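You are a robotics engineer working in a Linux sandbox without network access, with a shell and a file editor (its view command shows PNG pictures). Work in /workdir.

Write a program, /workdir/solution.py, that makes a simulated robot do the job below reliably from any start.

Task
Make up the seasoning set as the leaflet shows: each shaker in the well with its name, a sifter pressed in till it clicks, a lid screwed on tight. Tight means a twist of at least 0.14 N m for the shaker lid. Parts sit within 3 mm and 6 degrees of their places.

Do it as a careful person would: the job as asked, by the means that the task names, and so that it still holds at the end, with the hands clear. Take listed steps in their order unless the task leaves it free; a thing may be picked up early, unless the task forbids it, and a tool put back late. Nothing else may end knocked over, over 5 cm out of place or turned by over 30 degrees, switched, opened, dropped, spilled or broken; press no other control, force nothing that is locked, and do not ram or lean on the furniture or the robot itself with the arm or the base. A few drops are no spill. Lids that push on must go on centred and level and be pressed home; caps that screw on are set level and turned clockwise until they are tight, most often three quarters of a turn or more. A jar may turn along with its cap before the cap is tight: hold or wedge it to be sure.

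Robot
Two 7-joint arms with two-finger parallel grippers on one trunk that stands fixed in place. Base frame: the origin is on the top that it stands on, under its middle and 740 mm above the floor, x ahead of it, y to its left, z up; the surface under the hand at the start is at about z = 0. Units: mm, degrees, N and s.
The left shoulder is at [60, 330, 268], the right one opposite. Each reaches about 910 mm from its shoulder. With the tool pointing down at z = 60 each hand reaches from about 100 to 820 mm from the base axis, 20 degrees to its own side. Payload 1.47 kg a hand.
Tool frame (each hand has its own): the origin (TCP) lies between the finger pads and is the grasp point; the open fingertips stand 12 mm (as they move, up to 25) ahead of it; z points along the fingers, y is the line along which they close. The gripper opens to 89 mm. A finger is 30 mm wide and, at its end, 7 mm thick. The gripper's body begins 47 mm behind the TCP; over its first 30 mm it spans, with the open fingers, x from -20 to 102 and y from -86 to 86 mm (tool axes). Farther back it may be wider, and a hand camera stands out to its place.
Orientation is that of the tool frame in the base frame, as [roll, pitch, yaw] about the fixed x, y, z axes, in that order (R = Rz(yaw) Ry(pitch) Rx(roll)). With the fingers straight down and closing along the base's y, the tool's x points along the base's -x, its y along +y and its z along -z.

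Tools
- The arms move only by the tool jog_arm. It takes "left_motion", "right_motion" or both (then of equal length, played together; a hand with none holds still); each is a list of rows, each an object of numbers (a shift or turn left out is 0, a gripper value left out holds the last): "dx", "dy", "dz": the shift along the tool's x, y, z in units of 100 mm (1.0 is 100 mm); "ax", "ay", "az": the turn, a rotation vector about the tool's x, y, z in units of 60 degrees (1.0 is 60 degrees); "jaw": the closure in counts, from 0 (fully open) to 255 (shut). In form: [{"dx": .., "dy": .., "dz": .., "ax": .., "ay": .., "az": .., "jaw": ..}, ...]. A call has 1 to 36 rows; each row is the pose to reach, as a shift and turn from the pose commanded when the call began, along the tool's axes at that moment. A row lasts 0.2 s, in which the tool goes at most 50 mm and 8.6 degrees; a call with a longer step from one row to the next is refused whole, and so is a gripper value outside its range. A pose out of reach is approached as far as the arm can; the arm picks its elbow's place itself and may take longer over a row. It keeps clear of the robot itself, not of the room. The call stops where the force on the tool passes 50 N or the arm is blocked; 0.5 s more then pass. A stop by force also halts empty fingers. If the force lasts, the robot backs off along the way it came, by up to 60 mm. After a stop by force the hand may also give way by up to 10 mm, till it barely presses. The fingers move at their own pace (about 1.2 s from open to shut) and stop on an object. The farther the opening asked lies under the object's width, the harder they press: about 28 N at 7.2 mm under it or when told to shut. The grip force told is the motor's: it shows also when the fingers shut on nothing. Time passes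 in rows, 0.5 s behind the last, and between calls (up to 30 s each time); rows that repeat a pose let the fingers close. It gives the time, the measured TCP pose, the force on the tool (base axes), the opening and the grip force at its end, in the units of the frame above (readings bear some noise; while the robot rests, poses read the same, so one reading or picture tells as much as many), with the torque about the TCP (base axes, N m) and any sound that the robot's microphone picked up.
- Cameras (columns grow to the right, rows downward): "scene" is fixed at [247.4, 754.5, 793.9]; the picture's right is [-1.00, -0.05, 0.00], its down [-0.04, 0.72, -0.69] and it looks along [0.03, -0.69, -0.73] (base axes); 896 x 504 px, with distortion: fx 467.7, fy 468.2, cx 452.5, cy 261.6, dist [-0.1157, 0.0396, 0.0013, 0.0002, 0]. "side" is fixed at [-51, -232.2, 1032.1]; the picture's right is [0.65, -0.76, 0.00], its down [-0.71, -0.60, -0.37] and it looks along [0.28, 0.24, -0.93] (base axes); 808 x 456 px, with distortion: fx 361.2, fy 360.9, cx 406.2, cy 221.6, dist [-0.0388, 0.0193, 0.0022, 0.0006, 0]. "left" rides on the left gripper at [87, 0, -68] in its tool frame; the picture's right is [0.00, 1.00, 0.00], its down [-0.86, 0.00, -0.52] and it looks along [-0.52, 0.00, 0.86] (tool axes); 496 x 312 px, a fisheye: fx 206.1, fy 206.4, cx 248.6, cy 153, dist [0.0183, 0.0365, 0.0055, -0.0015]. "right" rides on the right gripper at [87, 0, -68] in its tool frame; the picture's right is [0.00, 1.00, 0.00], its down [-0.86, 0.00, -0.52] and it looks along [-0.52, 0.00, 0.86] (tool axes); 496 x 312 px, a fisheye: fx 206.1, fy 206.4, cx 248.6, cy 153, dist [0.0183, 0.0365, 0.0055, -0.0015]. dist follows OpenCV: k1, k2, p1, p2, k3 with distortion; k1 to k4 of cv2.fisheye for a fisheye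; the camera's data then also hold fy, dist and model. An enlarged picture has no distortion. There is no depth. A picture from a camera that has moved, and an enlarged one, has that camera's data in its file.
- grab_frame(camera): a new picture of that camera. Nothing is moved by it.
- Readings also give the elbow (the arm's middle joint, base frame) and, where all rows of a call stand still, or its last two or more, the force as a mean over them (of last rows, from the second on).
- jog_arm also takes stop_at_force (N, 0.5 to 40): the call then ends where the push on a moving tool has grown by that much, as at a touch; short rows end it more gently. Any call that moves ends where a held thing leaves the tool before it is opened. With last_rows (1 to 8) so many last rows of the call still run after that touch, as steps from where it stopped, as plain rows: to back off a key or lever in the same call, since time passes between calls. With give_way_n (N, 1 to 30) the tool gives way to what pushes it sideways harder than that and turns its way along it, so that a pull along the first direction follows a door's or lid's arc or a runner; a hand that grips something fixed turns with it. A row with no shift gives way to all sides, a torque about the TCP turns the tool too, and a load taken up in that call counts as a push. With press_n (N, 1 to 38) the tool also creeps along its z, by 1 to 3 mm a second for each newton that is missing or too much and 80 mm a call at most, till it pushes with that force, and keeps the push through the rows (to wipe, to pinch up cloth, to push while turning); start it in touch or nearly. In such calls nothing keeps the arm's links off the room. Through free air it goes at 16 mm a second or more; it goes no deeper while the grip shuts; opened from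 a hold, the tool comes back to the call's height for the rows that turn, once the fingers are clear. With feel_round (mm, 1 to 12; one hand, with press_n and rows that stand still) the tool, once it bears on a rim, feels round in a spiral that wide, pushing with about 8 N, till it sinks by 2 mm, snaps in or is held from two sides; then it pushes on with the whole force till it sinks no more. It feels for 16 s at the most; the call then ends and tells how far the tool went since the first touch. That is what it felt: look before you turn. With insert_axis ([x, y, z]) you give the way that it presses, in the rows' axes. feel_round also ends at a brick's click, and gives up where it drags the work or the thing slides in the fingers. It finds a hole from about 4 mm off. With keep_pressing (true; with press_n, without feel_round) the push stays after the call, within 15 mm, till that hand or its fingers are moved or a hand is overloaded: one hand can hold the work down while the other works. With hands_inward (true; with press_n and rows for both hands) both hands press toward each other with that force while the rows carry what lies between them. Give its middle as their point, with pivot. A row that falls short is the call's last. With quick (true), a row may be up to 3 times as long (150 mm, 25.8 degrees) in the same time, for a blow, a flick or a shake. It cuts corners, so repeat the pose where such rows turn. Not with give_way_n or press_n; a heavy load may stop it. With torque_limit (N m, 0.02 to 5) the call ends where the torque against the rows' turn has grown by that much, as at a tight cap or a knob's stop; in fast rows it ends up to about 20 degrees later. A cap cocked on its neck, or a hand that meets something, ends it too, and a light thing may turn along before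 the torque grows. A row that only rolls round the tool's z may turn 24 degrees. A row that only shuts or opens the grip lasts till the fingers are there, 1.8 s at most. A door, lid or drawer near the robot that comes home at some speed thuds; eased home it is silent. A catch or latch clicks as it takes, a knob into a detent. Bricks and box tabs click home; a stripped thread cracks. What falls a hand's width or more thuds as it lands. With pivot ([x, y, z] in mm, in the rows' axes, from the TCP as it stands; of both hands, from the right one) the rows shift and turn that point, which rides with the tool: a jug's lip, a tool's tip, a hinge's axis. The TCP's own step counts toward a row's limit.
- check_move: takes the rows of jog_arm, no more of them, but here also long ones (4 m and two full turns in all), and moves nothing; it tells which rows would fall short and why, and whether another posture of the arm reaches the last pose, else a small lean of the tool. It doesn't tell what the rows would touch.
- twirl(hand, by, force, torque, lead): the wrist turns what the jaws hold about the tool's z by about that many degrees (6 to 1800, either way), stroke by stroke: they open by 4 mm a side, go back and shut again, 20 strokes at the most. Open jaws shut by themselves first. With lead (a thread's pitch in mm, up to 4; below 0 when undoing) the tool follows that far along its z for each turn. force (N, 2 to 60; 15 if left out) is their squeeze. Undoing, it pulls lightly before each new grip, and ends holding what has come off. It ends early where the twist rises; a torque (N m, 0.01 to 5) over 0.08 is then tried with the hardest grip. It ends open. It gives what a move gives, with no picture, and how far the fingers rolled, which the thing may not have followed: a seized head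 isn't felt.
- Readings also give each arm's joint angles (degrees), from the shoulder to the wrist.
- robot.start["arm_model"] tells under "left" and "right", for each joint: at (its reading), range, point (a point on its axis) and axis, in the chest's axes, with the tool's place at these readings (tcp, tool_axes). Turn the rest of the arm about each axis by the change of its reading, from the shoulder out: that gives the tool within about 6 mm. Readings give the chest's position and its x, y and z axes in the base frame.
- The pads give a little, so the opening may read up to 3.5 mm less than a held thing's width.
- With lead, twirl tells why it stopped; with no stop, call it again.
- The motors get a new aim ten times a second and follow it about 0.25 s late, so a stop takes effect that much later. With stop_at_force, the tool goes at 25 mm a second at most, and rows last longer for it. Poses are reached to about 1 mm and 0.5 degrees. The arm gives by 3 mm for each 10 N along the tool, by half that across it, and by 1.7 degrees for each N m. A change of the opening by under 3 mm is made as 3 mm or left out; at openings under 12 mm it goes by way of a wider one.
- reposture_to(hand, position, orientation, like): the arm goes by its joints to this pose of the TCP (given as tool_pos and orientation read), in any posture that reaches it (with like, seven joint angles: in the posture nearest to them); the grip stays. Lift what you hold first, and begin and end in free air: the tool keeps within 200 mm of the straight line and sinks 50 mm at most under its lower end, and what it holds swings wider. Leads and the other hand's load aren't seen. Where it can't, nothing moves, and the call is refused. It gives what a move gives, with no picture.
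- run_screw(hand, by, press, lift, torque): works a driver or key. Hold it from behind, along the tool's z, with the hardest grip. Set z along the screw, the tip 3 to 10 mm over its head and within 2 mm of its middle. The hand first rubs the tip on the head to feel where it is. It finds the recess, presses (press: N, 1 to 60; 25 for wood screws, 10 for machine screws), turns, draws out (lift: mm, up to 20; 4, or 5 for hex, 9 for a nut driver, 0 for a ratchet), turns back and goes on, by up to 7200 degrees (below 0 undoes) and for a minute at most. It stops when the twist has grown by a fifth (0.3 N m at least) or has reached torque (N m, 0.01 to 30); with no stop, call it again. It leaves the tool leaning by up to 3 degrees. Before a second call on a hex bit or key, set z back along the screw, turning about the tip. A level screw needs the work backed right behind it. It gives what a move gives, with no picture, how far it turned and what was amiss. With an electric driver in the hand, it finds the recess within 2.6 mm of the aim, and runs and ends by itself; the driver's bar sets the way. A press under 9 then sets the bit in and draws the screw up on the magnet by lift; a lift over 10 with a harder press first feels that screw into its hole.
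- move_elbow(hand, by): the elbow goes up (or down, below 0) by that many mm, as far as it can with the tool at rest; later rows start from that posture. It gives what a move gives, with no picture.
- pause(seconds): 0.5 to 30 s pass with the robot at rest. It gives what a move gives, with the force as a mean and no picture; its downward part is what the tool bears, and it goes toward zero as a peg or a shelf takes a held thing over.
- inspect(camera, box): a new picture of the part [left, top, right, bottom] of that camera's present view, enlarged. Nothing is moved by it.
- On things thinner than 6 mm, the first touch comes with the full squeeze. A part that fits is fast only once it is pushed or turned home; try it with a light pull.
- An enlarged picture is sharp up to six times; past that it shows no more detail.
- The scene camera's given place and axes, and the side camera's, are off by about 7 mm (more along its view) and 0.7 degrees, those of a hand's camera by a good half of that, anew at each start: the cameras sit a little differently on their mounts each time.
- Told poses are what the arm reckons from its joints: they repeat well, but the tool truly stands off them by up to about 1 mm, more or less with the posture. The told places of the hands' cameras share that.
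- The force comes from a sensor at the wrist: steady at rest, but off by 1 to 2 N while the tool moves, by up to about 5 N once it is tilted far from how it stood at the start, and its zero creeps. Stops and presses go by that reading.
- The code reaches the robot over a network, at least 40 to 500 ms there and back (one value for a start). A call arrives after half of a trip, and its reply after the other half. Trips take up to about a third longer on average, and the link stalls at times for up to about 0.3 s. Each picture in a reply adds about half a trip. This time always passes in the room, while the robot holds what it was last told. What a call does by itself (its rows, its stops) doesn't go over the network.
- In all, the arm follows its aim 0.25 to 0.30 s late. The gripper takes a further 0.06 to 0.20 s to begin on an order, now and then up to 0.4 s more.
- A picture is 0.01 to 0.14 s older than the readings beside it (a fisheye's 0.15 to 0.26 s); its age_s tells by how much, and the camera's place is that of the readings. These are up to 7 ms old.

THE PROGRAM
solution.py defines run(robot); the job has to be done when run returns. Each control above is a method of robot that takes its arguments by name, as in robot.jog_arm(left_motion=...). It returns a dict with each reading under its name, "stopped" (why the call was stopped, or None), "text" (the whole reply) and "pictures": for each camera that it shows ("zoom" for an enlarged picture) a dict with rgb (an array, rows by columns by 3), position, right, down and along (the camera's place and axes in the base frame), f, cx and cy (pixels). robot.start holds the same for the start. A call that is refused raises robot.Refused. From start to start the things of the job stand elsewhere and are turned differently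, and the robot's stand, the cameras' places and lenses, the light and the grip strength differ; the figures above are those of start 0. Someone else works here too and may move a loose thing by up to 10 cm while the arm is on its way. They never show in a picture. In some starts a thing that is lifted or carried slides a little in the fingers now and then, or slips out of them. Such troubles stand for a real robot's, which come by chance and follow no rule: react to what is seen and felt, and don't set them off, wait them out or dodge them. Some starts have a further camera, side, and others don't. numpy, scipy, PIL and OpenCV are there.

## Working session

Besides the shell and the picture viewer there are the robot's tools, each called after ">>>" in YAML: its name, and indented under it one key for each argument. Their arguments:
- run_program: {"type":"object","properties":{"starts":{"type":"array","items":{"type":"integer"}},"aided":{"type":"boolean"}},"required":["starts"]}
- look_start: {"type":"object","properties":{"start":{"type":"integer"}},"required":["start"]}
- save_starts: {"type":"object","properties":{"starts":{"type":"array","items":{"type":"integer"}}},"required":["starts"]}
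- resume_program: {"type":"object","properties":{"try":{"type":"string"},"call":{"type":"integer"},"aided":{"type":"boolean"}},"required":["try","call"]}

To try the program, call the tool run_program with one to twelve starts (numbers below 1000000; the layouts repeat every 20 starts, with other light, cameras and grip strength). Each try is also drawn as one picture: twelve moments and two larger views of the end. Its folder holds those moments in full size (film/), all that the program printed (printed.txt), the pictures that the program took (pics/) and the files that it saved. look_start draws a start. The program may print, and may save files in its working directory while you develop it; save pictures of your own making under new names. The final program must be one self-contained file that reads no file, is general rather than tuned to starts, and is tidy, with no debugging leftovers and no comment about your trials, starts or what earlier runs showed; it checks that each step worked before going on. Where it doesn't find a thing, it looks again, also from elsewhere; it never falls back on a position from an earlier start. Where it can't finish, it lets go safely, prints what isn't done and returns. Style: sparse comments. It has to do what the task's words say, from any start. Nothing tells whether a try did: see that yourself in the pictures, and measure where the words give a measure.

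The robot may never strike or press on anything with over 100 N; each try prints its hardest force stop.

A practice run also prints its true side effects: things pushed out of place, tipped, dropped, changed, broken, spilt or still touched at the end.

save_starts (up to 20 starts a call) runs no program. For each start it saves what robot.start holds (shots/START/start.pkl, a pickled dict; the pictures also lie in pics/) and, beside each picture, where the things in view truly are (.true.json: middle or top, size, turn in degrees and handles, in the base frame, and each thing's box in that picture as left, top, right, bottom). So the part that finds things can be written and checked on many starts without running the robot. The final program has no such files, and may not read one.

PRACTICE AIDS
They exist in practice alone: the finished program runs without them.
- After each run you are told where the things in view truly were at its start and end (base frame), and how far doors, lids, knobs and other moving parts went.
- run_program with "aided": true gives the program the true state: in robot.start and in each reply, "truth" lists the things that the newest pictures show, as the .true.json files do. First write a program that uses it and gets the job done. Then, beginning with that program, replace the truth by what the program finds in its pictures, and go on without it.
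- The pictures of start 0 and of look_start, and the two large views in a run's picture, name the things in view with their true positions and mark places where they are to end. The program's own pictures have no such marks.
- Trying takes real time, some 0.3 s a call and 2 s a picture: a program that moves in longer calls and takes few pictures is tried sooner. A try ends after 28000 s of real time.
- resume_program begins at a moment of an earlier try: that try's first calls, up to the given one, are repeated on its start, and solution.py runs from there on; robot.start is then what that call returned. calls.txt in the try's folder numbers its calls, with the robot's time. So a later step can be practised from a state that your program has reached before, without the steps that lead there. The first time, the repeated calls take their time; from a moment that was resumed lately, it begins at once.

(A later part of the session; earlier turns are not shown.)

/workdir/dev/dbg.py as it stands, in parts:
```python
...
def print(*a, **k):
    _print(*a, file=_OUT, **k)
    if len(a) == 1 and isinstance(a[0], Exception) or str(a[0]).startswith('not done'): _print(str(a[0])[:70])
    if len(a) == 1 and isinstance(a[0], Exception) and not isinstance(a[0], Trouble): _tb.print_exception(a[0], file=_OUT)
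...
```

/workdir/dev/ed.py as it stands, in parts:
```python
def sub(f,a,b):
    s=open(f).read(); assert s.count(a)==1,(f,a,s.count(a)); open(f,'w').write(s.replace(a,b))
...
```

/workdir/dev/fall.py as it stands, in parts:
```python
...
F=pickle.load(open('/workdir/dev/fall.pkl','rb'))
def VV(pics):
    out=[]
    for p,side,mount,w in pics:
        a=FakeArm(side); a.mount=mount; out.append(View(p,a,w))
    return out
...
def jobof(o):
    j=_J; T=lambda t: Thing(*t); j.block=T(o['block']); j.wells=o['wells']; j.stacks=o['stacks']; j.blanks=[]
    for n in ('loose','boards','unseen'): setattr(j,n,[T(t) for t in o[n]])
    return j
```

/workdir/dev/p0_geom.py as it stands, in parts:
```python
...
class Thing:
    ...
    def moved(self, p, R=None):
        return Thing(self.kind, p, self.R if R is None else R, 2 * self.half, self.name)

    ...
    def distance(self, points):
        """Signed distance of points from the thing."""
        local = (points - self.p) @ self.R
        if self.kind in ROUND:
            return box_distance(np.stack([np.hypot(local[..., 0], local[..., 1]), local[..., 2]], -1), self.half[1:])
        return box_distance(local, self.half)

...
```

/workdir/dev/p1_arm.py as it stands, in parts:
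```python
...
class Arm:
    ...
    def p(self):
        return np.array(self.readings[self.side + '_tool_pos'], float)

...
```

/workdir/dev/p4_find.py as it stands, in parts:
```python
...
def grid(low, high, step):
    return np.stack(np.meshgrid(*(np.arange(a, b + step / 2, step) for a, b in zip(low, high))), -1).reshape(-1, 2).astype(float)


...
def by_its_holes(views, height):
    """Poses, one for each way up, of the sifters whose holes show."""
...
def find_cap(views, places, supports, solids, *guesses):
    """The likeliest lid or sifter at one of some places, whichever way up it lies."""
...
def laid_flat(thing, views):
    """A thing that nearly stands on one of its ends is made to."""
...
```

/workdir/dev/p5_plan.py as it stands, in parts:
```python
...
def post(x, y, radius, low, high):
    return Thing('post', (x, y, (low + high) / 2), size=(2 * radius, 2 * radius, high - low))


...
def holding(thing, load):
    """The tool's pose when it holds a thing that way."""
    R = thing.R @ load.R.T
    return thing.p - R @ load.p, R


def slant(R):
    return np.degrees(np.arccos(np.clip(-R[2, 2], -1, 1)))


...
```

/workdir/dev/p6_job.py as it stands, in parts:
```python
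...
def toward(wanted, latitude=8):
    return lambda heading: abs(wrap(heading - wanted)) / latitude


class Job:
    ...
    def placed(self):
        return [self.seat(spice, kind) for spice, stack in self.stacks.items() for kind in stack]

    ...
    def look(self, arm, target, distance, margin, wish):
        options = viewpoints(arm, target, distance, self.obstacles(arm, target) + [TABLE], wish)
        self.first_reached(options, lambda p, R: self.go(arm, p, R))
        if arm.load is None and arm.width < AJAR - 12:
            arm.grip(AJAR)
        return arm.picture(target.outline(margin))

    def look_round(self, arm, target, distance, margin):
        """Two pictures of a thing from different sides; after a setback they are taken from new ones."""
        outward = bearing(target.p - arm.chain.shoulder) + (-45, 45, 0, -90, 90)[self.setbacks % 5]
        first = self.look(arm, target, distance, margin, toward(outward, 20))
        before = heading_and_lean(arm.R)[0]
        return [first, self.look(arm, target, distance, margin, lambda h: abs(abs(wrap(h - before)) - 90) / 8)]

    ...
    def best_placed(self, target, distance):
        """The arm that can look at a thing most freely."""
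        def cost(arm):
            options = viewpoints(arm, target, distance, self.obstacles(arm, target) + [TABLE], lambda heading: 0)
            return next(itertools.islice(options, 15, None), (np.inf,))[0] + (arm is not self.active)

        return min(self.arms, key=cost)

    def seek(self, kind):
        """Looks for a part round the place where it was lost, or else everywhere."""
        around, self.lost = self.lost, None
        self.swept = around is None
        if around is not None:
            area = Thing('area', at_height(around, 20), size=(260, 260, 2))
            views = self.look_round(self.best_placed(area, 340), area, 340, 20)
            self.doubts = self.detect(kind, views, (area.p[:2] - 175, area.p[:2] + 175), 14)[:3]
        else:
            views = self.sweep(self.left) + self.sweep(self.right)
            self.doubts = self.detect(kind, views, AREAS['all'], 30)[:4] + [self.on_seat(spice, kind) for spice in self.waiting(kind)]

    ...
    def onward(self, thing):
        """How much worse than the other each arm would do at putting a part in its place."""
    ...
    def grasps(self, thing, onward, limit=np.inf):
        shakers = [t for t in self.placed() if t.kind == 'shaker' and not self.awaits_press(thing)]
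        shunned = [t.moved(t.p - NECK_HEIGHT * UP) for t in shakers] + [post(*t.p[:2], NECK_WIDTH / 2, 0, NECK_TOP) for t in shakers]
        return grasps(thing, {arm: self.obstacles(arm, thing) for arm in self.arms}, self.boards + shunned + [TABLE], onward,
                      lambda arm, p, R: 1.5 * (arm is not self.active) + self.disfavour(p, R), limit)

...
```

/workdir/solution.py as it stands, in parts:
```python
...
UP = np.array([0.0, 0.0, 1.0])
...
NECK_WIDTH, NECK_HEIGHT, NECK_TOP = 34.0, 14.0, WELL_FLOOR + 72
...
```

```bash
cd /workdir/dev && cat p2_view.py p3_fit.py; cat t_gap2.py; cat x_sif.py x_gap.py dbg.py
```

```text
# ---------------------------------------------------------------- pictures

# Pictures are judged by three tints, from log colour: lightness, greyness (against wood) and greenness.
TINTS = np.array([[1 / 3, 1 / 3, 1 / 3], [-1, 0, 1], [-0.5, 1, -0.5]], np.float32)


class View:
    """A hand camera's enlarged picture; its pose follows the arm's present estimate of the camera's mount."""

    def __init__(self, picture, arm, width):
        self.picture, self.arm = picture, arm
        self.told = np.array([picture['right'], picture['down'], picture['along']], float)
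        self.size = np.array(picture['rgb'].shape[1::-1])
        self.colours = [cv2.GaussianBlur(picture['rgb'].astype(np.float32), (0, 0), 0.7) + 4]
        for _ in range(5):
            self.colours.append(cv2.pyrDown(self.colours[-1]))
        self.tinted = [np.log(level) @ TINTS.T for level in self.colours]
        tool = self.told.T @ CAMERA_AXES
        tcp = picture['position'] - tool @ CAMERA_AT
        self.fingers = [Thing('finger', tcp + tool @ np.add(a, b) / 2, tool, np.subtract(b, a) + 3)
                        for a, b in finger_boxes(width)]

    @property
    def position(self):
        return self.picture['position'] + self.arm.mount[:3] @ self.told

    @property
    def matrix(self):
        pic = self.picture
        lens = np.array([[pic['f'], 0, pic['cx']], [0, pic['f'], pic['cy']], [0, 0, 1]])
        return lens @ rv(self.arm.mount[3:]) @ self.told

    def project(self, points):
        return flatten((points - self.position) @ self.matrix.T)

    def scale(self, point):
        """Pixels for each mm at a point."""
        return self.picture['f'] / max((point - self.position) @ self.told[2], 20)

    def inside(self, pixels, border=2):
        return ((pixels > border) & (pixels < self.size - 1 - border)).all(-1)

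    def sees(self, points, blockers=()):
        seen = self.inside(self.project(points))
        for thing in (*self.fingers, *blockers):
            seen &= ~thing.hides(points, self.position)
        return seen


def flatten(rays):
    return rays[..., :2] / np.maximum(rays[..., 2:], 1)


def sample(levels, pixels, sigma):
    """A picture's values at some pixels, smoothed over about sigma pixels; NaN outside it."""
    level = int(np.clip(round(np.log2(sigma / 0.8)), 0, len(levels) - 1))
    where = (pixels.reshape(-1, 2) / 2 ** level).astype(np.float32)
    table = np.concatenate([where, np.zeros((256 - len(where) % 256, 2), np.float32)]).reshape(-1, 256, 2)
    values = cv2.remap(levels[level], table, None, cv2.INTER_LINEAR, borderValue=(np.nan,) * 4)
    return values.reshape(-1, 3)[:len(where)].reshape(pixels.shape[:-1] + (3,))
# ---------------------------------------------------------------- fitting things to pictures

# How the tints fall across a border, from its inner to its outer side; 1 is a clear border.
GREY, LIGHT, PALE, HOLE, BOARD, ANY = (0, 4, 0), (4, 0, 0), (2, 3, 0), (-3, 0, 0), (3, -1, 8), (0, 0, 0)
BORDER = np.dtype([('at', 'f4', 3), ('out', 'f4', 3), ('face', 'f4', 3), ('key', 'f4', 3), ('room', 'f4'), ('exact', '?')])


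def straight(a, b, out, face, key, room, step, exact=True):
    """A border from a to b on a face; room is how far its two sides keep their looks."""
    count = max(round(np.linalg.norm(np.subtract(b, a)) / step), 1)
    return np.array([(a + np.subtract(b, a) * (i + 0.5) / count, out, face, key, room, exact)
                     for i in range(count)], BORDER)


def circle(x, y, z, radius, key, room, count, slope=0):
    """A round border; with a slope it counts only on the side that is near the camera (or far, below 0)."""
    outs = rz(np.arange(count) * 2 * np.pi / count)[:, :, 0]
    return np.array([((x, y, z) + radius * out, out, unit(UP + slope * out), key, room, True) for out in outs], BORDER)


def hoop(z, radius, end, room, count):
    """The end of a round wall, as seen on that wall."""
    borders = circle(0, 0, z, radius, ANY, room, count)
    borders['face'], borders['out'] = borders['out'], end * UP
    return borders


def rectangle(x, y, z, length, width, key, room, step, corner=2):
    sides = []
    for turn, (a, b) in zip(rz(np.arange(4) * np.pi / 2), [(length / 2, width / 2), (width / 2, length / 2)] * 2):
        sides.append(straight(turn @ (a, corner - b, z) + (x, y, 0), turn @ (a, b - corner, z) + (x, y, 0),
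                              turn[:, 0], UP, key, room, step))
    return np.concatenate(sides)


def turned(borders, R):
    borders = borders.copy()
    for field in ('at', 'out', 'face'):
        borders[field] = borders[field] @ R.T
    return borders


def shaker_borders():
    front, side = np.array([1, 0, 0]), np.array([0, 1, 0])
    face = [straight((x, -15, z), (x, 15, z), out * UP, front, PALE, room, 4.5)
            for x, z, out, room in ((21.2, 10.2, 1, 3), (21.2, -1.9, -1, 3), (20.5, 15.8, -1, 4), (20.6, -30.6, 1, 3))]
    for s in (-1, 1):
        face += [straight((21.3, 16.05 * s, -1), (21.3, 16.05 * s, 9), s * side, front, PALE, 2, 3.4),
                 straight((20.5, 20 * s, -28), (20.5, 20 * s, 14), -s * side, front, PALE, 6, 8, False),
                 straight((0, 16.5 * s, 26), (0, 16.5 * s, 35), s * side, front, GREY, 6, 4, False)]
    face.append(straight((20, -17, 22), (20, 17, 22), front, UP, GREY, 6, 5, False))
    return np.concatenate([turned(np.concatenate(face), yawed(90 * k)) for k in range(4)]
                          + [circle(0, 0, 35.9, 17, PALE, 2, 24), circle(0, 0, 35.3, 13.65, np.negative(LIGHT), 2, 20)])


HOLES_AT = np.vstack([(0, 0), 8 * rz(np.arange(6) * np.pi / 3)[:, :2, 0]])
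SIFTER_HOLES = np.concatenate([circle(x, y, 5.5, 1.8, HOLE, 1.8, 10) for x, y in HOLES_AT])
BORDERS = {
    'shaker': shaker_borders(),
    'lid': np.concatenate([circle(0, 0, 10, 19.65, ANY, 4, 48), hoop(9.1, 20.55, 1, 4, 48), hoop(-10, 20.7, -1, 4, 24),
                           turned(circle(0, 0, 10, 20.7, ANY, 3, 36), FLIP), turned(circle(0, 0, 10, 18.3, ANY, 2, 36), FLIP)]),
    'sifter': np.concatenate([circle(0, 0, 5.5, 16.4, ANY, 4, 36), hoop(1.5, 16.87, -1, 2, 24), SIFTER_HOLES, turned(SIFTER_HOLES, FLIP),
                              turned(circle(0, 0, -1.5, 16.8, ANY, 3, 36), FLIP), turned(circle(0, 0, 5.5, 12.6, ANY, 2, 24), FLIP)]),
    'lid board': rectangle(0, 0, 5, 220, 220, BOARD, 12, 10, 14),
    'shaker board': rectangle(0, 0, 5, 190, 190, BOARD, 12, 10, 14),
    'leaflet': np.concatenate([straight((-205, -2, -148.5), (205, -2, -148.5), -UP, (0, -1, 0), GREY, 16, 8)] + [
        straight((210 * s, -2, -145), (210 * s, -2, 30), (s, 0, 0), (0, -1, 0), GREY, 16, 8) for s in (-1, 1)]),
    'block': np.concatenate([rectangle(0, 0, 15, 304, 96, PALE, 12, 6)]
                            + [rectangle(x, WELL_Y, 15, WELL_WIDTH, WELL_WIDTH, np.negative(LIGHT), 12, 5) for x in WELL_X]),
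}

# Caps in the fingers lie in shadow and in front of anything; so does a sifter in its shaker.
CLOSE_BORDERS = {
    'shaker': BORDERS['shaker'],
    'neck': np.concatenate([circle(0, 0, 0, 13.4, ANY, 2, 48), circle(0, 0, 0, 17, ANY, 2, 48)]),
    'lid': np.concatenate([circle(0, 0, 10, 19.65, ANY, 3, 72), circle(0, 0, -10, 20.7, ANY, 4, 48, 50),
                           circle(0, 0, 8.9, 20.5, ANY, 1, 32, 50)]),
    'sifter': np.concatenate([circle(0, 0, 5.5, 16.25, ANY, 3, 48, -3.5), circle(0, 0, 1.5, 16.87, ANY, 2, 24, 50), SIFTER_HOLES]),
}


def clearness(fall, key):
    clear = sum(fall[..., k] * key[..., k] for k in range(3))
    return clear if key.any(-1).all() else np.where(key.any(-1), clear, 4 * np.linalg.norm(fall, axis=-1))


def agreement(borders, views, p, R, blur):
    """For many poses, how well the pictures show borders where a thing would have them, give or take blur mm."""
    blur = min(blur, borders['room'].max())
    step = borders['out'] * np.minimum(blur, borders['room'])[:, None]
    sides = np.concatenate([borders['at'] - step, borders['at'] + step]).astype(np.float32)
    sides = np.c_[sides, np.ones(len(sides), np.float32)]
    total = np.zeros(len(p))
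    for view in views:
        near = view.inside(view.project(p), -np.linalg.norm(step + borders['at'], axis=1).max() * view.scale(p.mean(0)))
        if not near.any():
            continue
        away = p[near] - view.position
        poses = (view.matrix @ np.concatenate([R[near], away[..., None]], 2)).astype(np.float32)
        u, v, depth = (poses[:, k] @ sides.T for k in range(3))
        depth = np.maximum(depth, 1)
        tints = sample(view.tinted, np.stack([u / depth, v / depth], -1), 0.45 * blur * view.scale(p[near].mean(0)))
        clear = clearness(tints[:, :len(borders)] - tints[:, len(borders):], borders['key'])
        eye = -np.einsum('nij,ni->nj', R[near], away).astype(np.float32)
        shown = (eye @ borders['face'].T - (borders['at'] * borders['face']).sum(1)) / np.linalg.norm(eye, axis=1)[:, None]
        total[near] += np.nansum(np.clip(3 * shown - 0.3, 0, 1) * (clear / (1 + np.abs(clear)) - 0.15), 1)
    return total / len(borders)


def search(thing, views, spread, blurs, borders=None, count=200, axes=np.eye(3)):
    """Moves a thing to where it agrees best with the pictures; spread is in mm and degrees, along the axes."""
    borders = BORDERS[thing.kind] if borders is None else borders
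    random = np.random.default_rng(0)
    mean, root = np.zeros(6), np.diag(np.array(spread, float)) @ np.kron(np.eye(2), axes.T)
    for blur in blurs:
        tries = mean + random.standard_normal((count, len(root))) @ root
        tries[0] = mean
        score = agreement(borders, views, thing.p + tries[:, :3], rv(tries[:, 3:]) @ thing.R, blur)
        best = tries[np.argsort(-score)[:count // 12]]
        root = np.vstack([(best - best.mean(0)) * 1.1 / np.sqrt(len(best)), 0.3 * np.linalg.qr(root)[1]])
        mean = best[:len(best) // 2].mean(0)
    found = thing.moved(thing.p + mean[:3], rv(mean[3:]) @ thing.R)
    found.score = score.max()
    return found


def sightings(view, thing, reach, blockers=(), borders=None):
    """Where a thing's borders lie in a picture, within reach mm: points, pixels, directions across, and clearness."""
    borders = BORDERS[thing.kind] if borders is None else borders
    points = thing.place(borders['at'])
    facing_us = (unit(view.position - points) * (borders['face'] @ thing.R.T)).sum(1)
    keep = borders['exact'] & (facing_us > 0.2) & view.sees(points, blockers)
    borders, points = borders[keep], points[keep]
    at, scale = view.project(points), view.scale(thing.p)
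    along = unit(view.project(points + np.cross(borders['face'], borders['out']) @ thing.R.T) - at)
    across = view.project(points + borders['out'] @ thing.R.T) - at
    across -= along * (across * along).sum(1, keepdims=True)
    span = np.maximum(np.minimum(reach * scale, 0.7 * borders['room'] * np.linalg.norm(across, axis=1)), 2.0)
    across = unit(across)
    sigma = max(reach * scale / 8, 1.0)
    ticks = np.linspace(-1, 1, 21)
    line = at[:, None] + across[:, None] * (span[:, None] * ticks)[..., None]
    inner, outer = (sum(sample(view.colours, line + (side * across + shift * along)[:, None] * sigma, sigma)
                        for shift in (-2, 0, 2)) for side in (-1.2, 1.2))
    fall = 3 * (inner - outer) / np.mean(inner + outer, 1, keepdims=True) @ TINTS.T
    clear = np.nan_to_num(clearness(fall, borders['key'][:, None]))
    peaks = (clear[:, 1:-1] >= clear[:, 2:]) & (clear[:, 1:-1] > clear[:, :-2])
    best = (clear[:, 1:-1] * peaks * np.exp(-ticks[1:-1] ** 2)).argmax(1)
    row = np.arange(len(best))
    a, b, c = (clear[row, best + k] for k in range(3))
    offset = (ticks[best + 1] + 0.1 * np.clip((a - c) / (2 * (a - 2 * b + c) - 1e-9), -1, 1)) * span
    return borders['at'], at + across * offset[:, None], across / scale, np.clip(2 * b - 0.2, 0, 1) * peaks[row, best]


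def misfit(view, thing, seen):
    local, pixels, across, _ = seen
    return ((view.project(thing.place(local)) - pixels) * across).sum(1)


def solve(misfits, weights, start, spread, tolerance):
    """Robust least squares, with each unknown held near zero by its spread."""
    x, spread = np.array(start, float), np.array(spread, float)
    free = np.flatnonzero(spread)
    for _ in range(5):
        r = misfits(x)
        J = np.array([(misfits(x + 0.01 * np.eye(len(x))[k]) - r) / 0.01 for k in free]).T.reshape(len(r), len(free))
        w = weights / (1 + (r / tolerance) ** 2) ** 2 / 0.4 ** 2
        hold = 1 / spread[free] ** 2
        x[free] -= np.linalg.solve(J.T * w @ J + np.diag(hold), J.T * w @ r + hold * x[free])
    return x


def fit(thing, views, spread, reaches=(2.5, 1.5, 1.0), blockers=(), borders=None, axes=np.eye(3)):
    """Lays a thing's borders onto those in the pictures. Its match is the share of them that is found in place."""
    def posed(x):
        return thing.moved(thing.p + axes @ x[:3], rv(axes @ x[3:]) @ thing.R)

    def misfits(x):
        return np.concatenate([misfit(view, posed(x), s) for view, s in zip(views, seen)])

    x = np.zeros(6)
    for reach in reaches:
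        seen = [sightings(view, posed(x), reach, blockers, borders) for view in views]
        weights = np.concatenate([s[3] for s in seen])
        x = solve(misfits, weights, x, spread, 0.6 * reach)
    found = posed(x)
    found.score = thing.score
    found.match = (weights * np.exp(-(misfits(x) / (0.6 * min(reach, 1))) ** 2)).sum() / max(len(weights), 20)
    return found


def calibrate(arm, views, block):
    """Finds how a hand's camera sits on its mount from several pictures of the block; gives the block's place."""
    def misfits(x):
        arm.mount = x[:6]
        posed = [block.moved(block.p + x[6:9] + slack[:3], yawed(x[9]) @ block.R @ rv(slack[3:])) for slack in x[10:].reshape(-1, 6)]
        return np.concatenate([misfit(*each) for each in zip(views, posed, seen)])

    seen, matches = [], []
    for view in views:
        alone = search(block, [view], (6, 6, 5, 0, 0, 1.5), (8, 6, 4, 3, 2, 1.5))
        alone = fit(alone, [view], (9, 9, 9, 1, 1, 3), (3, 2, 1.2))
        seen.append(sightings(view, alone, 1.2))
        matches.append(alone.match)
    # Besides the mount and the block, each picture has a little slack: the arm stands off its told poses.
    spread = (3, 3, 3, 0.35, 0.35, 0.35, 20, 20, 0, 5) + (0.4, 0.4, 0.4, 1, 0.15, 0.04) * len(views)
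    x = np.r_[arm.mount, np.zeros(len(spread) - 6)]
    for tolerance in (20, 3, 1):
        x = solve(misfits, np.concatenate([s[3] * (match > 0.5) for s, match in zip(seen, matches)]), x, spread, tolerance)
    arm.mount = x[:6]
    block = block.moved(block.p + x[6:9], yawed(x[9]) @ block.R)
    block.match = np.median(matches)
    return block
from offjob import *
run='037_start423'
d=pickle.load(open('/workdir/runs/%s/log.pkl'%run,'rb')); st=d['states'][-1]; del d
j=Job(FakeRobot(run)); T=lambda t: Thing(t[0],t[1],t[2],t[3],t[4])
j.block=T(st['block']); j.boards=[T(t) for t in st['boards']]; j.unseen=[T(t) for t in st['unseen']]; j.loose=[]; j.wells=st['wells']; j.stacks=st['stacks']
j.left.readings.update(st['readings']); print(j.stacks)
def show(t):
    t0=time.time(); G=list(itertools.islice(j.grasps(t,j.onward(t)),2))
    for c,g in G:
        p,R=holding(t,g.load); print('  %.0f'%c,g.arm.side,p-t.p,'head %.0f slant %.0f'%(heading_and_lean(R)[0],slant(R)),'load',g.load.p,round(slant(g.load.R)),g.width,g.opening,g.final)
    print('  t %.1f'%(time.time()-t0))
for t in [Thing("lid", j.block.place([x, WELL_Y, 36]), j.block.R @ rv([0, 90, 0])) for x in (-75, 0)]:
    for dx,yaw in ((0,0),(5,0),(3,8)):
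        print('lid',dx,yaw); show(t.moved(t.p+dx*j.block.R[:,0],yawed(yaw)@t.R))
s=j.seat('basil','sifter')
for off,tilt,z in ((2,17,85.2),(4,29,86.2),(5,40,87),(0,0,85.5),(0,0,82.5),(1,10,84.6),(11,0,88),(4,180,87.5)):
    print('sifter',off,tilt,z); show(Thing('sifter',at_height(s.p+(off,0,0),z),rv([0,tilt,0])))
s=j.seat('pepper','lid')
for off,tilt,z in ((0,0,86),(10,37,88)):
    print('lid',off,tilt,z); show(Thing('lid',at_height(s.p+(off,0,0),z),rv([0,tilt,0])))
# ======== drops caps on the necks
_insert = Job.insert
_N = {}
def _ins(self, arm):
    kind = arm.load.kind; spice = self.destination(arm.load)
    _N[kind, spice] = _N.get((kind, spice), 0) + 1
    if kind == 'shaker' or _N[kind, spice] > (1 if kind == 'sifter' else 0): return _insert(self, arm)
    rng = np.random.default_rng(len(_LOG))
    options = approaches(arm, arm.load, arm.width, self.seat(spice, kind), self.obstacles(arm), self.disfavour)
    _, (over, R), _ = self.first_reached(options, lambda beside, *onward: self.go(arm, *beside, onward))
    self.gauge_load(arm)
    seat = self.gauge_seat(arm, spice, kind)
    off = yawed(rng.uniform(0, 360))[:, 0] * rng.uniform(2, 7 if kind == 'sifter' else 9); high = rng.uniform(4, 22)
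    if kind == 'lid': off = self.block.R[:, 0] * rng.choice([-1, 1]) * 8; high = 19
    else: off = unit(off) * rng.uniform(2.5, 5); high = rng.uniform(6, 12)
    p = seat.p + off + (ENTRY[kind] + high) * UP - arm.R @ arm.load.p
    arm.glide(at_height(p, arm.p[2])); arm.glide(p)
    lost = arm.held; arm.release(); arm.glide(arm.p + 25 * UP); arm.zoom((100, 10, 400, 310))
    th = [t for t in arm.readings.get('truth') or [] if t['name'].endswith(_NAMES.get(kind, kind))]
    t = min(th, key=lambda t: np.linalg.norm(t['centre'] - seat.p), default=None)
    print('DROP #%d' % len(_LOG), kind, spice, 'off', off[:2], 'high %.0f' % high, '->', t and (t['centre'] - at_height(seat.p, 0), t['tilt']))
    raise Slipped(lost)
Job.insert = _ins
_LIMIT = 4000
_LIMIT = 2400
_seen = {}
_print0 = _print
def _print(*a, **k):
    if 'file' in k: return _print0(*a, **k)
    _seen[a[0]] = _seen.get(a[0], 0) + 1
    if _seen[a[0]] < 2: _print0(*a, **k)
# ======== drops caps on the necks
_insert = Job.insert
_N = {}
def _ins(self, arm):
    kind = arm.load.kind; spice = self.destination(arm.load)
    _N[kind, spice] = _N.get((kind, spice), 0) + 1
    if kind == 'shaker' or _N[kind, spice] > (1 if kind == 'sifter' or spice in ('paprika', 'basil') else 0): return _insert(self, arm)
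    rng = np.random.default_rng(len(_LOG))
    options = approaches(arm, arm.load, arm.width, self.seat(spice, kind), self.obstacles(arm), self.disfavour)
    _, (over, R), _ = self.first_reached(options, lambda beside, *onward: self.go(arm, *beside, onward))
    self.gauge_load(arm)
    seat = self.gauge_seat(arm, spice, kind)
    off = yawed(rng.uniform(0, 360))[:, 0] * rng.uniform(2, 7 if kind == 'sifter' else 9); high = rng.uniform(4, 22)
    if kind == 'lid': off = self.block.R[:, 0] * rng.choice([-1, 1]) * 8; high = 19
    else: off = unit(off) * rng.uniform(2.5, 5); high = rng.uniform(6, 12)
    p = seat.p + off + (ENTRY[kind] + high) * UP - arm.R @ arm.load.p
    arm.glide(at_height(p, arm.p[2])); arm.glide(p)
    lost = arm.held; arm.release(); arm.glide(arm.p + 25 * UP); arm.zoom((100, 10, 400, 310))
    th = [t for t in arm.readings.get('truth') or [] if t['name'].endswith(_NAMES.get(kind, kind))]
    t = min(th, key=lambda t: np.linalg.norm(t['centre'] - seat.p), default=None)
    print('DROP #%d' % len(_LOG), kind, spice, 'off', off[:2], 'high %.0f' % high, '->', t and (t['centre'] - at_height(seat.p, 0), t['tilt']))
    raise Slipped(lost)
Job.insert = _ins
_LIMIT = 4000
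_adv0 = Job.advance
def _adv1(job, kind):
    if kind == 'sifter' and not _N.get('corner') and job.block.p[0] > 280:
        _N['corner'] = 1; R = facing(0, 65)
        job.go(job.right, (200, 62, 125), facing(165))
        job.go(job.right, (150.4, 150, 74.1), R); job.right.glide(np.array([92.6, 150.1, 55.6])); print('CORNERED', job.right.joints)
    return _adv0(job, kind)
Job.advance = _adv1
_LIMIT = 2400
_seen = {}
_print0 = _print
def _print(*a, **k):
    if 'file' in k: return _print0(*a, **k)
    _seen[a[0]] = _seen.get(a[0], 0) + 1
    if _seen[a[0]] < 2: _print0(*a, **k)


# ======== debugging (not part of the program)
import pickle as _pickle, time as _time, traceback as _tb, sys as _sys
np.set_printoptions(precision=1, suppress=True, linewidth=200)
_LOG = []; _T0 = _time.time(); _J = []
_NAMES = {'lid': 'shaker lid'}
def _truth(job, thing):
    th = next((e['truth'] for e in _LOG[::-1] if e['truth']), [])
    c = [t for t in th if t['name'].endswith(_NAMES.get(thing.kind, thing.kind))]
    if not c: return ''
    t = min(c, key=lambda t: np.linalg.norm(t['centre'] - thing.p))
    return ' | truth %s d=%s tilt %s yaw %s' % (t['name'], thing.p - t['centre'], t['tilt'], t['yaw'])
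def _say(t): return '%s %s tilt %.1f yaw %.1f s%.2f m%.2f' % (t.name, t.p, t.tilt, t.yaw, t.score, t.match)
_call = Arm.call
def _logged(self, control, **a):
    where = [f.name for f in _tb.extract_stack()[:-1]]
    where = '/'.join(w for w in where[where.index('_main') + 2:] if w not in ('make_up', 'advance', 'first_reached', '<lambda>', 'reach', 'jog', 'line', 'wrapped', '_adv', '_adv1', '_call2', '_fl', 'attempt', '<genexpr>', '_logged', '<listcomp>'))
    load = None if self.load is None else (self.load.kind, self.load.p.copy(), self.load.R.copy())
    try:
        r = _call(self, control, **a)
    except Trouble as e:
        print('   !!', where, control, str(e.args[0])[:300]); raise
    finally:
        _LOG.append(dict(where=where, control=control, side=self.side, p=self.p, R=self.R, width=self.width, q=self.joints, load=load, mount=self.mount.copy(),
                         t=self.readings['time'], force=self.readings[self.side + '_wrist_force'], stopped=self.readings['stopped'], truth=self.readings.get('truth'), text=self.readings['text'],
                         args=a, picture=self.readings['pictures'].get('zoom') if control == 'inspect' else None))
    extra = [l for l in r['text'].split('\n') if re.match('heard|fingers rolled|strokes|.*leant|.*hardest', l) and 'so far' not in l]
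    if (r['stopped'] and 'as much as was asked' not in r['stopped']) or extra: print('   #%d' % len(_LOG), where, control, self.p, 'w', self.width, (r['stopped'] or '')[:150], extra)
    return r
Arm.call = _logged
def _wrap(name, after):
    f = getattr(Job, name)
    def wrapped(self, *a, **k):
        t = _time.process_time(); r = f(self, *a, **k)
        print('#%d t%.0f cpu%.1f %s:' % (len(_LOG), self.left.readings['time'], _time.process_time() - t, name), after(self, r, *a)); return r
    setattr(Job, name, wrapped)
def _loadsay(arm): return 'load %s lean %s' % (arm.load.p, lean_of(FLIP @ arm.load.R[:, 2])[:2])
_wrap('survey', lambda j, r: '%s %s %s\n  ' % (j.wells, j.left.mount, j.right.mount) + '\n  '.join(_say(t) for t in [j.block] + j.unseen[:1] + j.boards + j.loose) + '\n  doubts ' + '; '.join(_say(t) for t in j.doubts))
_wrap('examine', lambda j, r, arm, part: j.active.side + ' ' + _say(r) + _truth(j, r))
_wrap('take', lambda j, r, part, g: '%s p %s head %.0f slant %.0f w %.1f seen m%.2f %s' % (g.arm.side, g.arm.p, heading_and_lean(g.arm.R)[0], slant(g.arm.R), g.arm.width, part.match, _loadsay(g.arm)))
_wrap('put_down', lambda j, r, arm: _say(j.loose[-1]) + ' slant %.0f' % slant(arm.R))
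_wrap('seek', lambda j, r, kind: '%s swept %s\n  ' % (kind, j.swept) + '\n  '.join(_say(t) + _truth(j, t) for t in j.doubts))
_wrap('done', lambda j, r, spice, kind: '%s %s' % (spice, kind))
_wrap('gauge_load', lambda j, r, arm: _loadsay(arm) + _truth(j, arm.held))
_wrap('gauge_seat', lambda j, r, arm, spice, kind: '%s %s head %.0f' % (spice, r.p, heading_and_lean(arm.R)[0]))
_feel = Arm.feel
def _fl(self, p, force, step=2.0):
    r = _feel(self, p, force, step)
    if force == 3.5: print('   felt down to', self.held.p, 'short of goal', self.p - p, 'F', self.readings[self.side + '_wrist_force'], _truth(_J[0], self.held))
    return r
Arm.feel = _fl
_init = Job.__init__
def _ini(self, robot): _J.append(self); _init(self, robot)
Job.__init__ = _ini
_STATES = []
def _plain(t): return None if t is None else (t.kind, t.p.copy(), t.R.copy(), 2 * t.half, t.name)
_advance = Job.advance
def _adv(self, kind):
    _STATES.append(dict(k=len(_LOG), kind=kind, block=_plain(self.block), wells=self.wells, stacks={s: list(v) for s, v in self.stacks.items()}, failures=list(self.failures),
                        setbacks=self.setbacks, **{n: [_plain(t) for t in getattr(self, n)] for n in ('loose', 'boards', 'unseen')},
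                        readings={k: v for k, v in self.left.readings.items() if k.startswith(('left', 'right'))}, loads=[_plain(a.load) for a in self.arms], mounts=[a.mount.copy() for a in self.arms]))
    if _time.time() - _T0 > _LIMIT: raise SystemError('real time limit')
    return _advance(self, kind)
_LIMIT = 2600
_print = print
_OUT = open('dbg.txt', 'w', buffering=1)
def print(*a, **k):
    _print(*a, file=_OUT, **k)
    if len(a) == 1 and isinstance(a[0], Exception) or str(a[0]).startswith('not done'): _print(str(a[0])[:70])
    if len(a) == 1 and isinstance(a[0], Exception) and not isinstance(a[0], Trouble): _tb.print_exception(a[0], file=_OUT)
Job.advance = _adv
_release = Arm.release
def _rel(self):
    print('   release at', self.held.p, 'F', self.readings[self.side + '_wrist_force']); _release(self)
_main = run
_main.__code__ = _main.__code__.replace(co_name='_main')
def run(robot):
    try: _main(robot)
    except Exception: _tb.print_exc(file=_sys.stdout)
    finally:
        _pickle.dump(dict(log=_LOG, states=_STATES, start=dict(robot.start)), open('log.pkl', 'wb'))
        print('calls', len(_LOG), 'pictures', sum(e['picture'] is not None for e in _LOG), 'real', round(_time.time() - _T0), 'cpu', round(_time.process_time()))
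```

```bash
cd /workdir/dev && cat t_fall.py fall.py x_collect.py offjob.py ed.py; diff <(cat ../bak_0945/p4_find.py) p4_find.py | head -5; ls /workdir/runs | tail -20; df -h /workdir | tail -1
```

```text
from fall import *
import sys
sel=range(len(F))[int(sys.argv[1])::2]
for i in sel:
    o=F[i]; j=jobof(o); c=np.array(o['truth']['centre']) if i<51 else np.array([364,33,16.]); V=VV(o['far']); t0=time.time()
    D=j.detect(o['kind'],V,(o['place'][:2]-175,o['place'][:2]+175),14)[:3]
    hit=[(k,t) for k,t in enumerate(D) if np.linalg.norm(t.p-c)<14]
    s='rank %d %s s%.2f'%(hit[0][0],hit[0][1].kind,hit[0][1].score) if hit else 'MISSED'
    e=''
    if o['near']:
        N=VV(o['near']); part=hit[0][1] if hit else Thing(o['kind'],c+(2,-2,0))
        g=[t for t in by_its_holes(N, part.p[2]) if part.kind == 'sifter' and part.distance(t.p) < 15]
        t=find_cap(N,grid(part.p[:2]-18,part.p[:2]+18,3),j.boards+[j.block],j.placed()+j.loose+j.fixtures,part,*g)
        e='| near %s d%.1f tilt %.0f s%.2f m%.2f'%(t.kind,np.linalg.norm(t.p-c),t.tilt,t.score,t.match)
    print(i,o['kind'],((c-j.block.p)@j.block.R)[:2].round(),c[2],o['truth']['tilt'],s,'n',len(D),e,flush=True)
from offjob import *
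F=pickle.load(open('/workdir/dev/fall.pkl','rb'))
def VV(pics):
    out=[]
    for p,side,mount,w in pics:
        a=FakeArm(side); a.mount=mount; out.append(View(p,a,w))
    return out
_J=Job(FakeRobot('025_start240'))
def jobof(o):
    j=_J; T=lambda t: Thing(*t); j.block=T(o['block']); j.wells=o['wells']; j.stacks=o['stacks']; j.blanks=[]
    for n in ('loose','boards','unseen'): setattr(j,n,[T(t) for t in o[n]])
    return j


# ======== collects pictures of dropped caps
_DROPPED = []
def _one(job, kind, part, rng):
    job.fetch(kind, part)
    arm = next(a for a in job.arms if a.load is not None)
    for _ in range(60):
        p = at_height(job.block.place([rng.uniform(-150, 150), rng.normal(10, 32), 0]), rng.uniform(106, 122) + 5 * (kind == 'lid'))
        R = facing(heading_and_lean(arm.R)[0] + rng.uniform(-50, 50)) @ FLIP @ rv(-lean_of(FLIP @ arm.load.R[:, 2])) @ FLIP if False else facing(heading_and_lean(arm.R)[0] + rng.uniform(-50, 50), 0)
        way = yawed(rng.normal(90, 20))[:, 0] * rng.choice([0, 8, 16, 24])
        tcp = p - R @ arm.load.p - 2 * way
        if min(gap(arm.shape() @ R.T + tcp + k * way, job.obstacles(arm) + [TABLE]) for k in (0, 2, 4)) < 8 or arm.chain.strain((tcp, R)) > 8: continue
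        try: job.go(arm, tcp, R); break
        except Slipped: raise
        except Trouble as t: print(t)
    else: way = 0 * UP
    place = arm.held.p + 2 * way; arm.load = None; step = arm.R.T @ way / 100
    arm.jog([dict(dx=step[0] * k, dy=step[1] * k, dz=step[2] * k, jaw=255 * (1 - (arm.width + 8) / OPEN)) for k in (1, 2, 3, 4)])
    arm.glide(arm.p + 40 * UP)
    return place
def _after(job, kind, place, rng):
    k0 = len(_LOG); job.setbacks = int(rng.integers(5))
    state = {n: [_plain(t) for t in getattr(job, n)] for n in ('loose', 'boards', 'unseen')}
    area = Thing('area', at_height(place, 20), size=(260, 260, 2))
    job.look_round(job.best_placed(area, 340), area, 340, 20)
    near = Thing('area', at_height(place, 40), size=(170, 170, 2)); arm = job.best_placed(near, 270)
    for h in (0, 180): job.look(arm, near, 270, 10, toward(job.block.yaw + 90 + h))
    k1 = len(_LOG)
    seen = [t for e in _LOG[k0:] if e['picture'] is not None for t in e['truth'] if t['name'].endswith(_NAMES.get(kind, kind))]
    seen = [t for t in seen if all(np.linalg.norm(l.p - t['centre']) > 8 for l in job.loose)]
    t = min(seen, key=lambda t: np.linalg.norm(t['centre'] - place), default=None)
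    print('DROPPED', kind, (place - job.block.p) @ job.block.R, '->', t and ((t['centre'] - job.block.p) @ job.block.R + 15 * UP, t['tilt']))
    if t:
        thing = Thing(kind, t['centre'] + rng.normal(0, 3, 3))
        job.look_round(job.best_placed(thing, 215), thing, 215, 20)
        job.loose.append(Thing('other', t['centre'], size=(40, 40, 40) if 10 < t['tilt'] < 170 else (34, 34, 2 * thing.half[2])))
    _DROPPED.append(dict(kind=kind, place=place, k0=k0, k1=k1, k2=len(_LOG), truth=t, block=_plain(job.block), wells=job.wells, stacks={s: list(v) for s, v in job.stacks.items()}, **state))
    _pickle.dump(_DROPPED, open('dropped.pkl', 'wb'))
def _collect(job):
    job.attempt(job.survey)
    for _ in range(30):
        if job.waiting('shaker'): job.attempt(job.advance, 'shaker')
    rng = np.random.default_rng(int(abs(job.block.p[0] * 1000)))
    parts = [t for t in job.loose if t.kind in ROUND]; parts.sort(key=lambda t: t.kind == 'lid')
    job.destination = lambda t: 'basil'
    for part in parts:
        try:
            if part not in job.loose: continue
            try: place = _one(job, part.kind, part, rng)
            except Slipped as s: place = s.part.p; print('natural slip')
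            _after(job, part.kind, place, rng)
        except Trouble as t: print(t)
Job.make_up = _collect
from lg import *
exec(compile(open('/workdir/dev/p6_job.py').read(),'p6_job.py','exec'))
class FakeRobot:
    class Refused(Exception): pass
    def __init__(s,run): s.start=pickle.load(open(glob.glob('/workdir/runs/%s*'%run)[0]+'/log.pkl','rb'))['start']
def job_of(run,block,leaflet,boards=(),shakers=4):
    j=Job(FakeRobot(run)); j.block=Thing('block',(*block[:2],15),yawed(block[2])); j.wells={s:k for k,s in enumerate(SPICES)}
    l=Thing('leaflet',(*leaflet[:2],132.3),yawed(leaflet[2])@rv([-27,0,0])); b=yawed(l.yaw)
    j.unseen=[l,Thing('wall', l.p + b @ (0, 200, 0), b, (2000, 200, 2000))]
    j.boards=[Thing(k,(x,y,5),yawed(a)) for k,x,y,a in boards]
    for s in SPICES[:shakers]: j.stacks[s]=['shaker']
    return j
def sub(f,a,b):
    s=open(f).read(); assert s.count(a)==1,(f,a,s.count(a)); open(f,'w').write(s.replace(a,b))
def redef(f,name,text,indent=''):
    """replace a def (up to the next def/class/comment block at the same or lower indent)"""
    import re
    L=open(f).read().split('\n')
    i=[k for k,l in enumerate(L) if l.startswith(indent+'def '+name+'(')]; assert len(i)==1,(name,i)
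    i=i[0]; j=i+1
    while j<len(L) and (not L[j].strip() or L[j].startswith(indent+' ')): j+=1
    while not L[j-1].strip(): j-=1
    L[i:j]=text.strip('\n').split('\n') if text else []
    open(f,'w').write('\n'.join(L))
176,192c176,185
< def middle_hole(view, near):
<     """The way from the camera to a sifter's middle hole, which lies halfway between pairs of the others; or None."""
<     scale, light = view.scale(near), view.tinted[0][..., 0]
<     dark = cv2.GaussianBlur(light, (0, 0), 2 * scale) - cv2.GaussianBlur(light, (0, 0), scale)
036_start341
036_start342
036_start343
037_start407
037_start411
037_start423
037_start434
038_start421
038_start422
038_start429
038_start430
038_start431
038_start436
039_start411
040_start421
040_start422
040_start423
040_start429
040_start430
040_start436
/dev/vda        252G   26G   56G  31% /
```

```bash
cd /workdir/dev && cat > /tmp/e.py <<'E'
from ed import *
sub('p6_job.py','''            views = self.look_round(self.best_placed(area, 340), area, 340, 20)
''','''            arm, heading = self.best_placed(area, 340), self.block.yaw + 25 * (self.setbacks % 3 - 1)
            views = [self.look(arm, area, 340, 20, toward(heading + turn)) for turn in (0, 90, 180, 270)]
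''')
sub('p6_job.py','''        shunned = [t.moved(t.p - NECK_HEIGHT * UP) for t in shakers] + [post(*t.p[:2], NECK_WIDTH / 2, 0, NECK_TOP) for t in shakers]
''','''        shunned = [Thing('body', t.p - NECK_HEIGHT * UP, t.R, 2 * t.half - (3, 3, 0)) for t in shakers]
        shunned += [post(*t.p[:2], NECK_WIDTH / 2, 0, NECK_TOP) for t in shakers]
''')
E
PYTHONPATH=. python3 /tmp/e.py
cat > t_gap3.py <<'E'
from fall import *
import sys
for i in range(len(F))[int(sys.argv[1])::2]:
    o=F[i]
    if not o['near'] or o['truth'] is None: continue
    j=jobof(o); c=np.array(o['truth']['centre']); N=VV(o['near']); part=Thing(o['kind'],c+(2,-2,0))
    if o['kind']=='lid':
        for s in j.stacks: j.stacks[s]=['shaker','sifter']
    else:
        for s in j.stacks: j.stacks[s]=['shaker']
    g=[t for t in by_its_holes(N, part.p[2]) if part.kind == 'sifter' and part.distance(t.p) < 15]
    t=find_cap(N,grid(part.p[:2]-18,part.p[:2]+18,3),j.boards+[j.block],j.placed()+j.loose+j.fixtures,part,*g)
    t=laid_flat(t,N)
    if t.kind!=o['kind']: print(i,'wrong kind'); continue
    G=next(j.grasps(t,j.onward(t)),None)
    print(i,o['kind'],((c-j.block.p)@j.block.R)[:2].round(),c[2],o['truth']['tilt'],'d%.1f tilt %.0f'%(np.linalg.norm(t.p-c),t.tilt),'GRASP', G and ('%.0f'%G[0],G[1].width,G[1].opening,G[1].final,round(slant(holding(t,G[1].load)[1]))),flush=True)
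E
(python3 t_gap3.py 0 > /tmp/g0.txt 2>&1 &) ; timeout 560 python3 t_gap3.py 1 > /tmp/g1.txt 2>&1; sleep 15; sort -n /tmp/g0.txt /tmp/g1.txt
```

```text
0 sifter [176. -43.] 12.0 156 d1.4 tilt 156 GRASP ('57', 26.6, 46.6, False, 47)
1 sifter [100.  53.] 17.0 84 d1.9 tilt 84 GRASP ('176', 34, 54, False, 25)
2 sifter [-76. -26.] 36.0 180 d2.2 tilt 180 GRASP ('121', 26.6, 46.6, False, 0)
3 sifter [-16. -43.] 36.0 0 d1.9 tilt 0 GRASP ('2', 34, 54, np.True_, 0)
4 lid [-82.  22.] 50.0 90 d9.4 tilt 110 GRASP None
5 lid [ -5. -91.] 10.0 180 d1.6 tilt 180 GRASP ('78', 42, 62, False, 30)
6 lid [-63.  96.] 10.0 180 d2.2 tilt 180 GRASP ('83', 42, 51, False, 20)
7 lid [ 219. -111.] 10.0 180 d2.2 tilt 180 GRASP ('76', 42, 62, False, 30)
8 sifter [ 84. -97.] 6.0 0 d1.7 tilt 0 GRASP ('0', 34, 54, np.True_, 0)
9 sifter [126.  97.] 6.0 180 d1.4 tilt 180 GRASP ('74', 26.6, 46.6, False, 40)
10 sifter [-36.   2.] 88.0 0 d1.0 tilt 0 GRASP ('1', 34, 54, np.True_, 0)
11 sifter [179.  14.] 6.0 180 d1.1 tilt 180 GRASP ('76', 26.6, 46.6, False, 60)
12 lid [112. -80.] 21.0 90 d1.7 tilt 93 GRASP ('32', 42, 62, False, 23)
13 lid [158. -71.] 10.0 180 d1.5 tilt 180 GRASP ('120', 42, 62, False, 0)
14 lid [-79.  57.] 21.0 90 d28.2 tilt 99 GRASP ('71', 42, 62, False, 14)
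15 lid [70. 27.] 51.0 90 d1.4 tilt 90 GRASP ('209', 42, 62, False, 16)
16 sifter [111. -31.] 36.0 180 d2.7 tilt 180 GRASP ('71', 26.6, 46.6, False, 50)
17 sifter [ 58. 141.] 6.0 0 d0.8 tilt 0 GRASP ('4', 34, 54, np.True_, 0)
18 lid [92. 79.] 10.0 180 d1.3 tilt 180 GRASP ('117', 42, 62, False, 0)
19 lid [-118.  128.] 20.0 137 d2.5 tilt 130 GRASP ('75', 42, 62, False, 26)
20 lid [ 3. -6.] 51.0 90 d3.2 tilt 94 GRASP ('229', 42, 62, False, 17)
21 lid [-85. -77.] 10.0 180 d2.1 tilt 180 GRASP ('121', 42, 62, False, 10)
22 sifter [76. 19.] 47.0 125 d0.8 tilt 124 GRASP None
23 wrong kind
24 sifter [ 56. -25.] 36.0 0 d0.9 tilt 0 GRASP ('26', 34, 54, False, 10)
25 lid [-98. 141.] 10.0 180 d0.9 tilt 180 GRASP ('122', 42, 62, False, 0)
26 lid [-179.  -25.] 10.0 180 d1.0 tilt 180 GRASP ('79', 42, 62, False, 50)
27 lid [ 195. -202.] 10.0 180 d1.6 tilt 180 GRASP ('76', 42, 62, False, 30)
28 lid [   3. -102.] 10.0 0 d1.2 tilt 0 GRASP ('3', 42, 62, np.True_, 0)
29 sifter [-72. 132.] 6.0 180 d1.0 tilt 180 GRASP ('245', 26.6, 35.6, False, 60)
30 sifter [ 0. 10.] 36.0 180 d1.3 tilt 180 GRASP ('258', 34, 54, False, 0)
31 sifter [-34.  13.] 86.0 34 d1.6 tilt 33 GRASP ('26', 34, 54, False, 7)
32 sifter [-141.   55.] 16.0 89 d2.0 tilt 89 GRASP ('40', 34, 54, False, 19)
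33 lid [156.  95.] 10.0 180 d1.4 tilt 180 GRASP ('77', 42, 62, False, 20)
34 lid [ 74. -45.] 40.0 0 d1.7 tilt 0 GRASP ('1', 42, 62, np.True_, 0)
35 lid [30. 66.] 21.0 90 d1.3 tilt 90 GRASP ('39', 42, 62, False, 25)
36 sifter [189. -99.] 6.0 0 d1.7 tilt 0 GRASP ('0', 34, 54, np.True_, 0)
37 sifter [-97. -26.] 36.0 0 d1.0 tilt 0 GRASP ('32', 34, 54, False, 0)
38 sifter [127.  75.] 6.0 180 d1.8 tilt 180 GRASP ('119', 26.6, 46.6, False, 0)
39 sifter [141. -24.] 36.0 180 d1.5 tilt 180 GRASP ('67', 26.6, 46.6, False, 40)
40 lid [182.  12.] 21.0 90 d1.2 tilt 89 GRASP ('27', 42, 62, False, 29)
41 lid [ -43. -163.] 10.0 180 d0.9 tilt 180 GRASP ('76', 42, 62, False, 30)
42 lid [17. 78.] 10.0 180 d0.8 tilt 180 GRASP ('118', 42, 62, False, 0)
43 lid [151. 157.] 10.0 180 d1.2 tilt 180 GRASP ('76', 42, 62, False, 30)
44 sifter [ -31. -154.] 6.0 0 d1.5 tilt 0 GRASP ('26', 34, 54, False, 30)
45 sifter [ 77. -33.] 36.0 0 d0.9 tilt 0 GRASP ('2', 34, 54, np.True_, 0)
46 sifter [-114.   15.] 86.0 32 d0.9 tilt 32 GRASP ('27', 34, 54, False, 3)
47 lid [210.  -2.] 20.0 180 d2.5 tilt 180 GRASP ('76', 42, 62, False, 30)
48 lid [-5. 28.] 51.0 90 d5.4 tilt 53 GRASP ('178', 42, 62, False, 21)
49 lid [ 86. 108.] 10.0 180 d1.3 tilt 180 GRASP ('77', 42, 62, False, 20)
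50 lid [73. -4.] 51.0 90 d23.3 tilt 91 GRASP None
```

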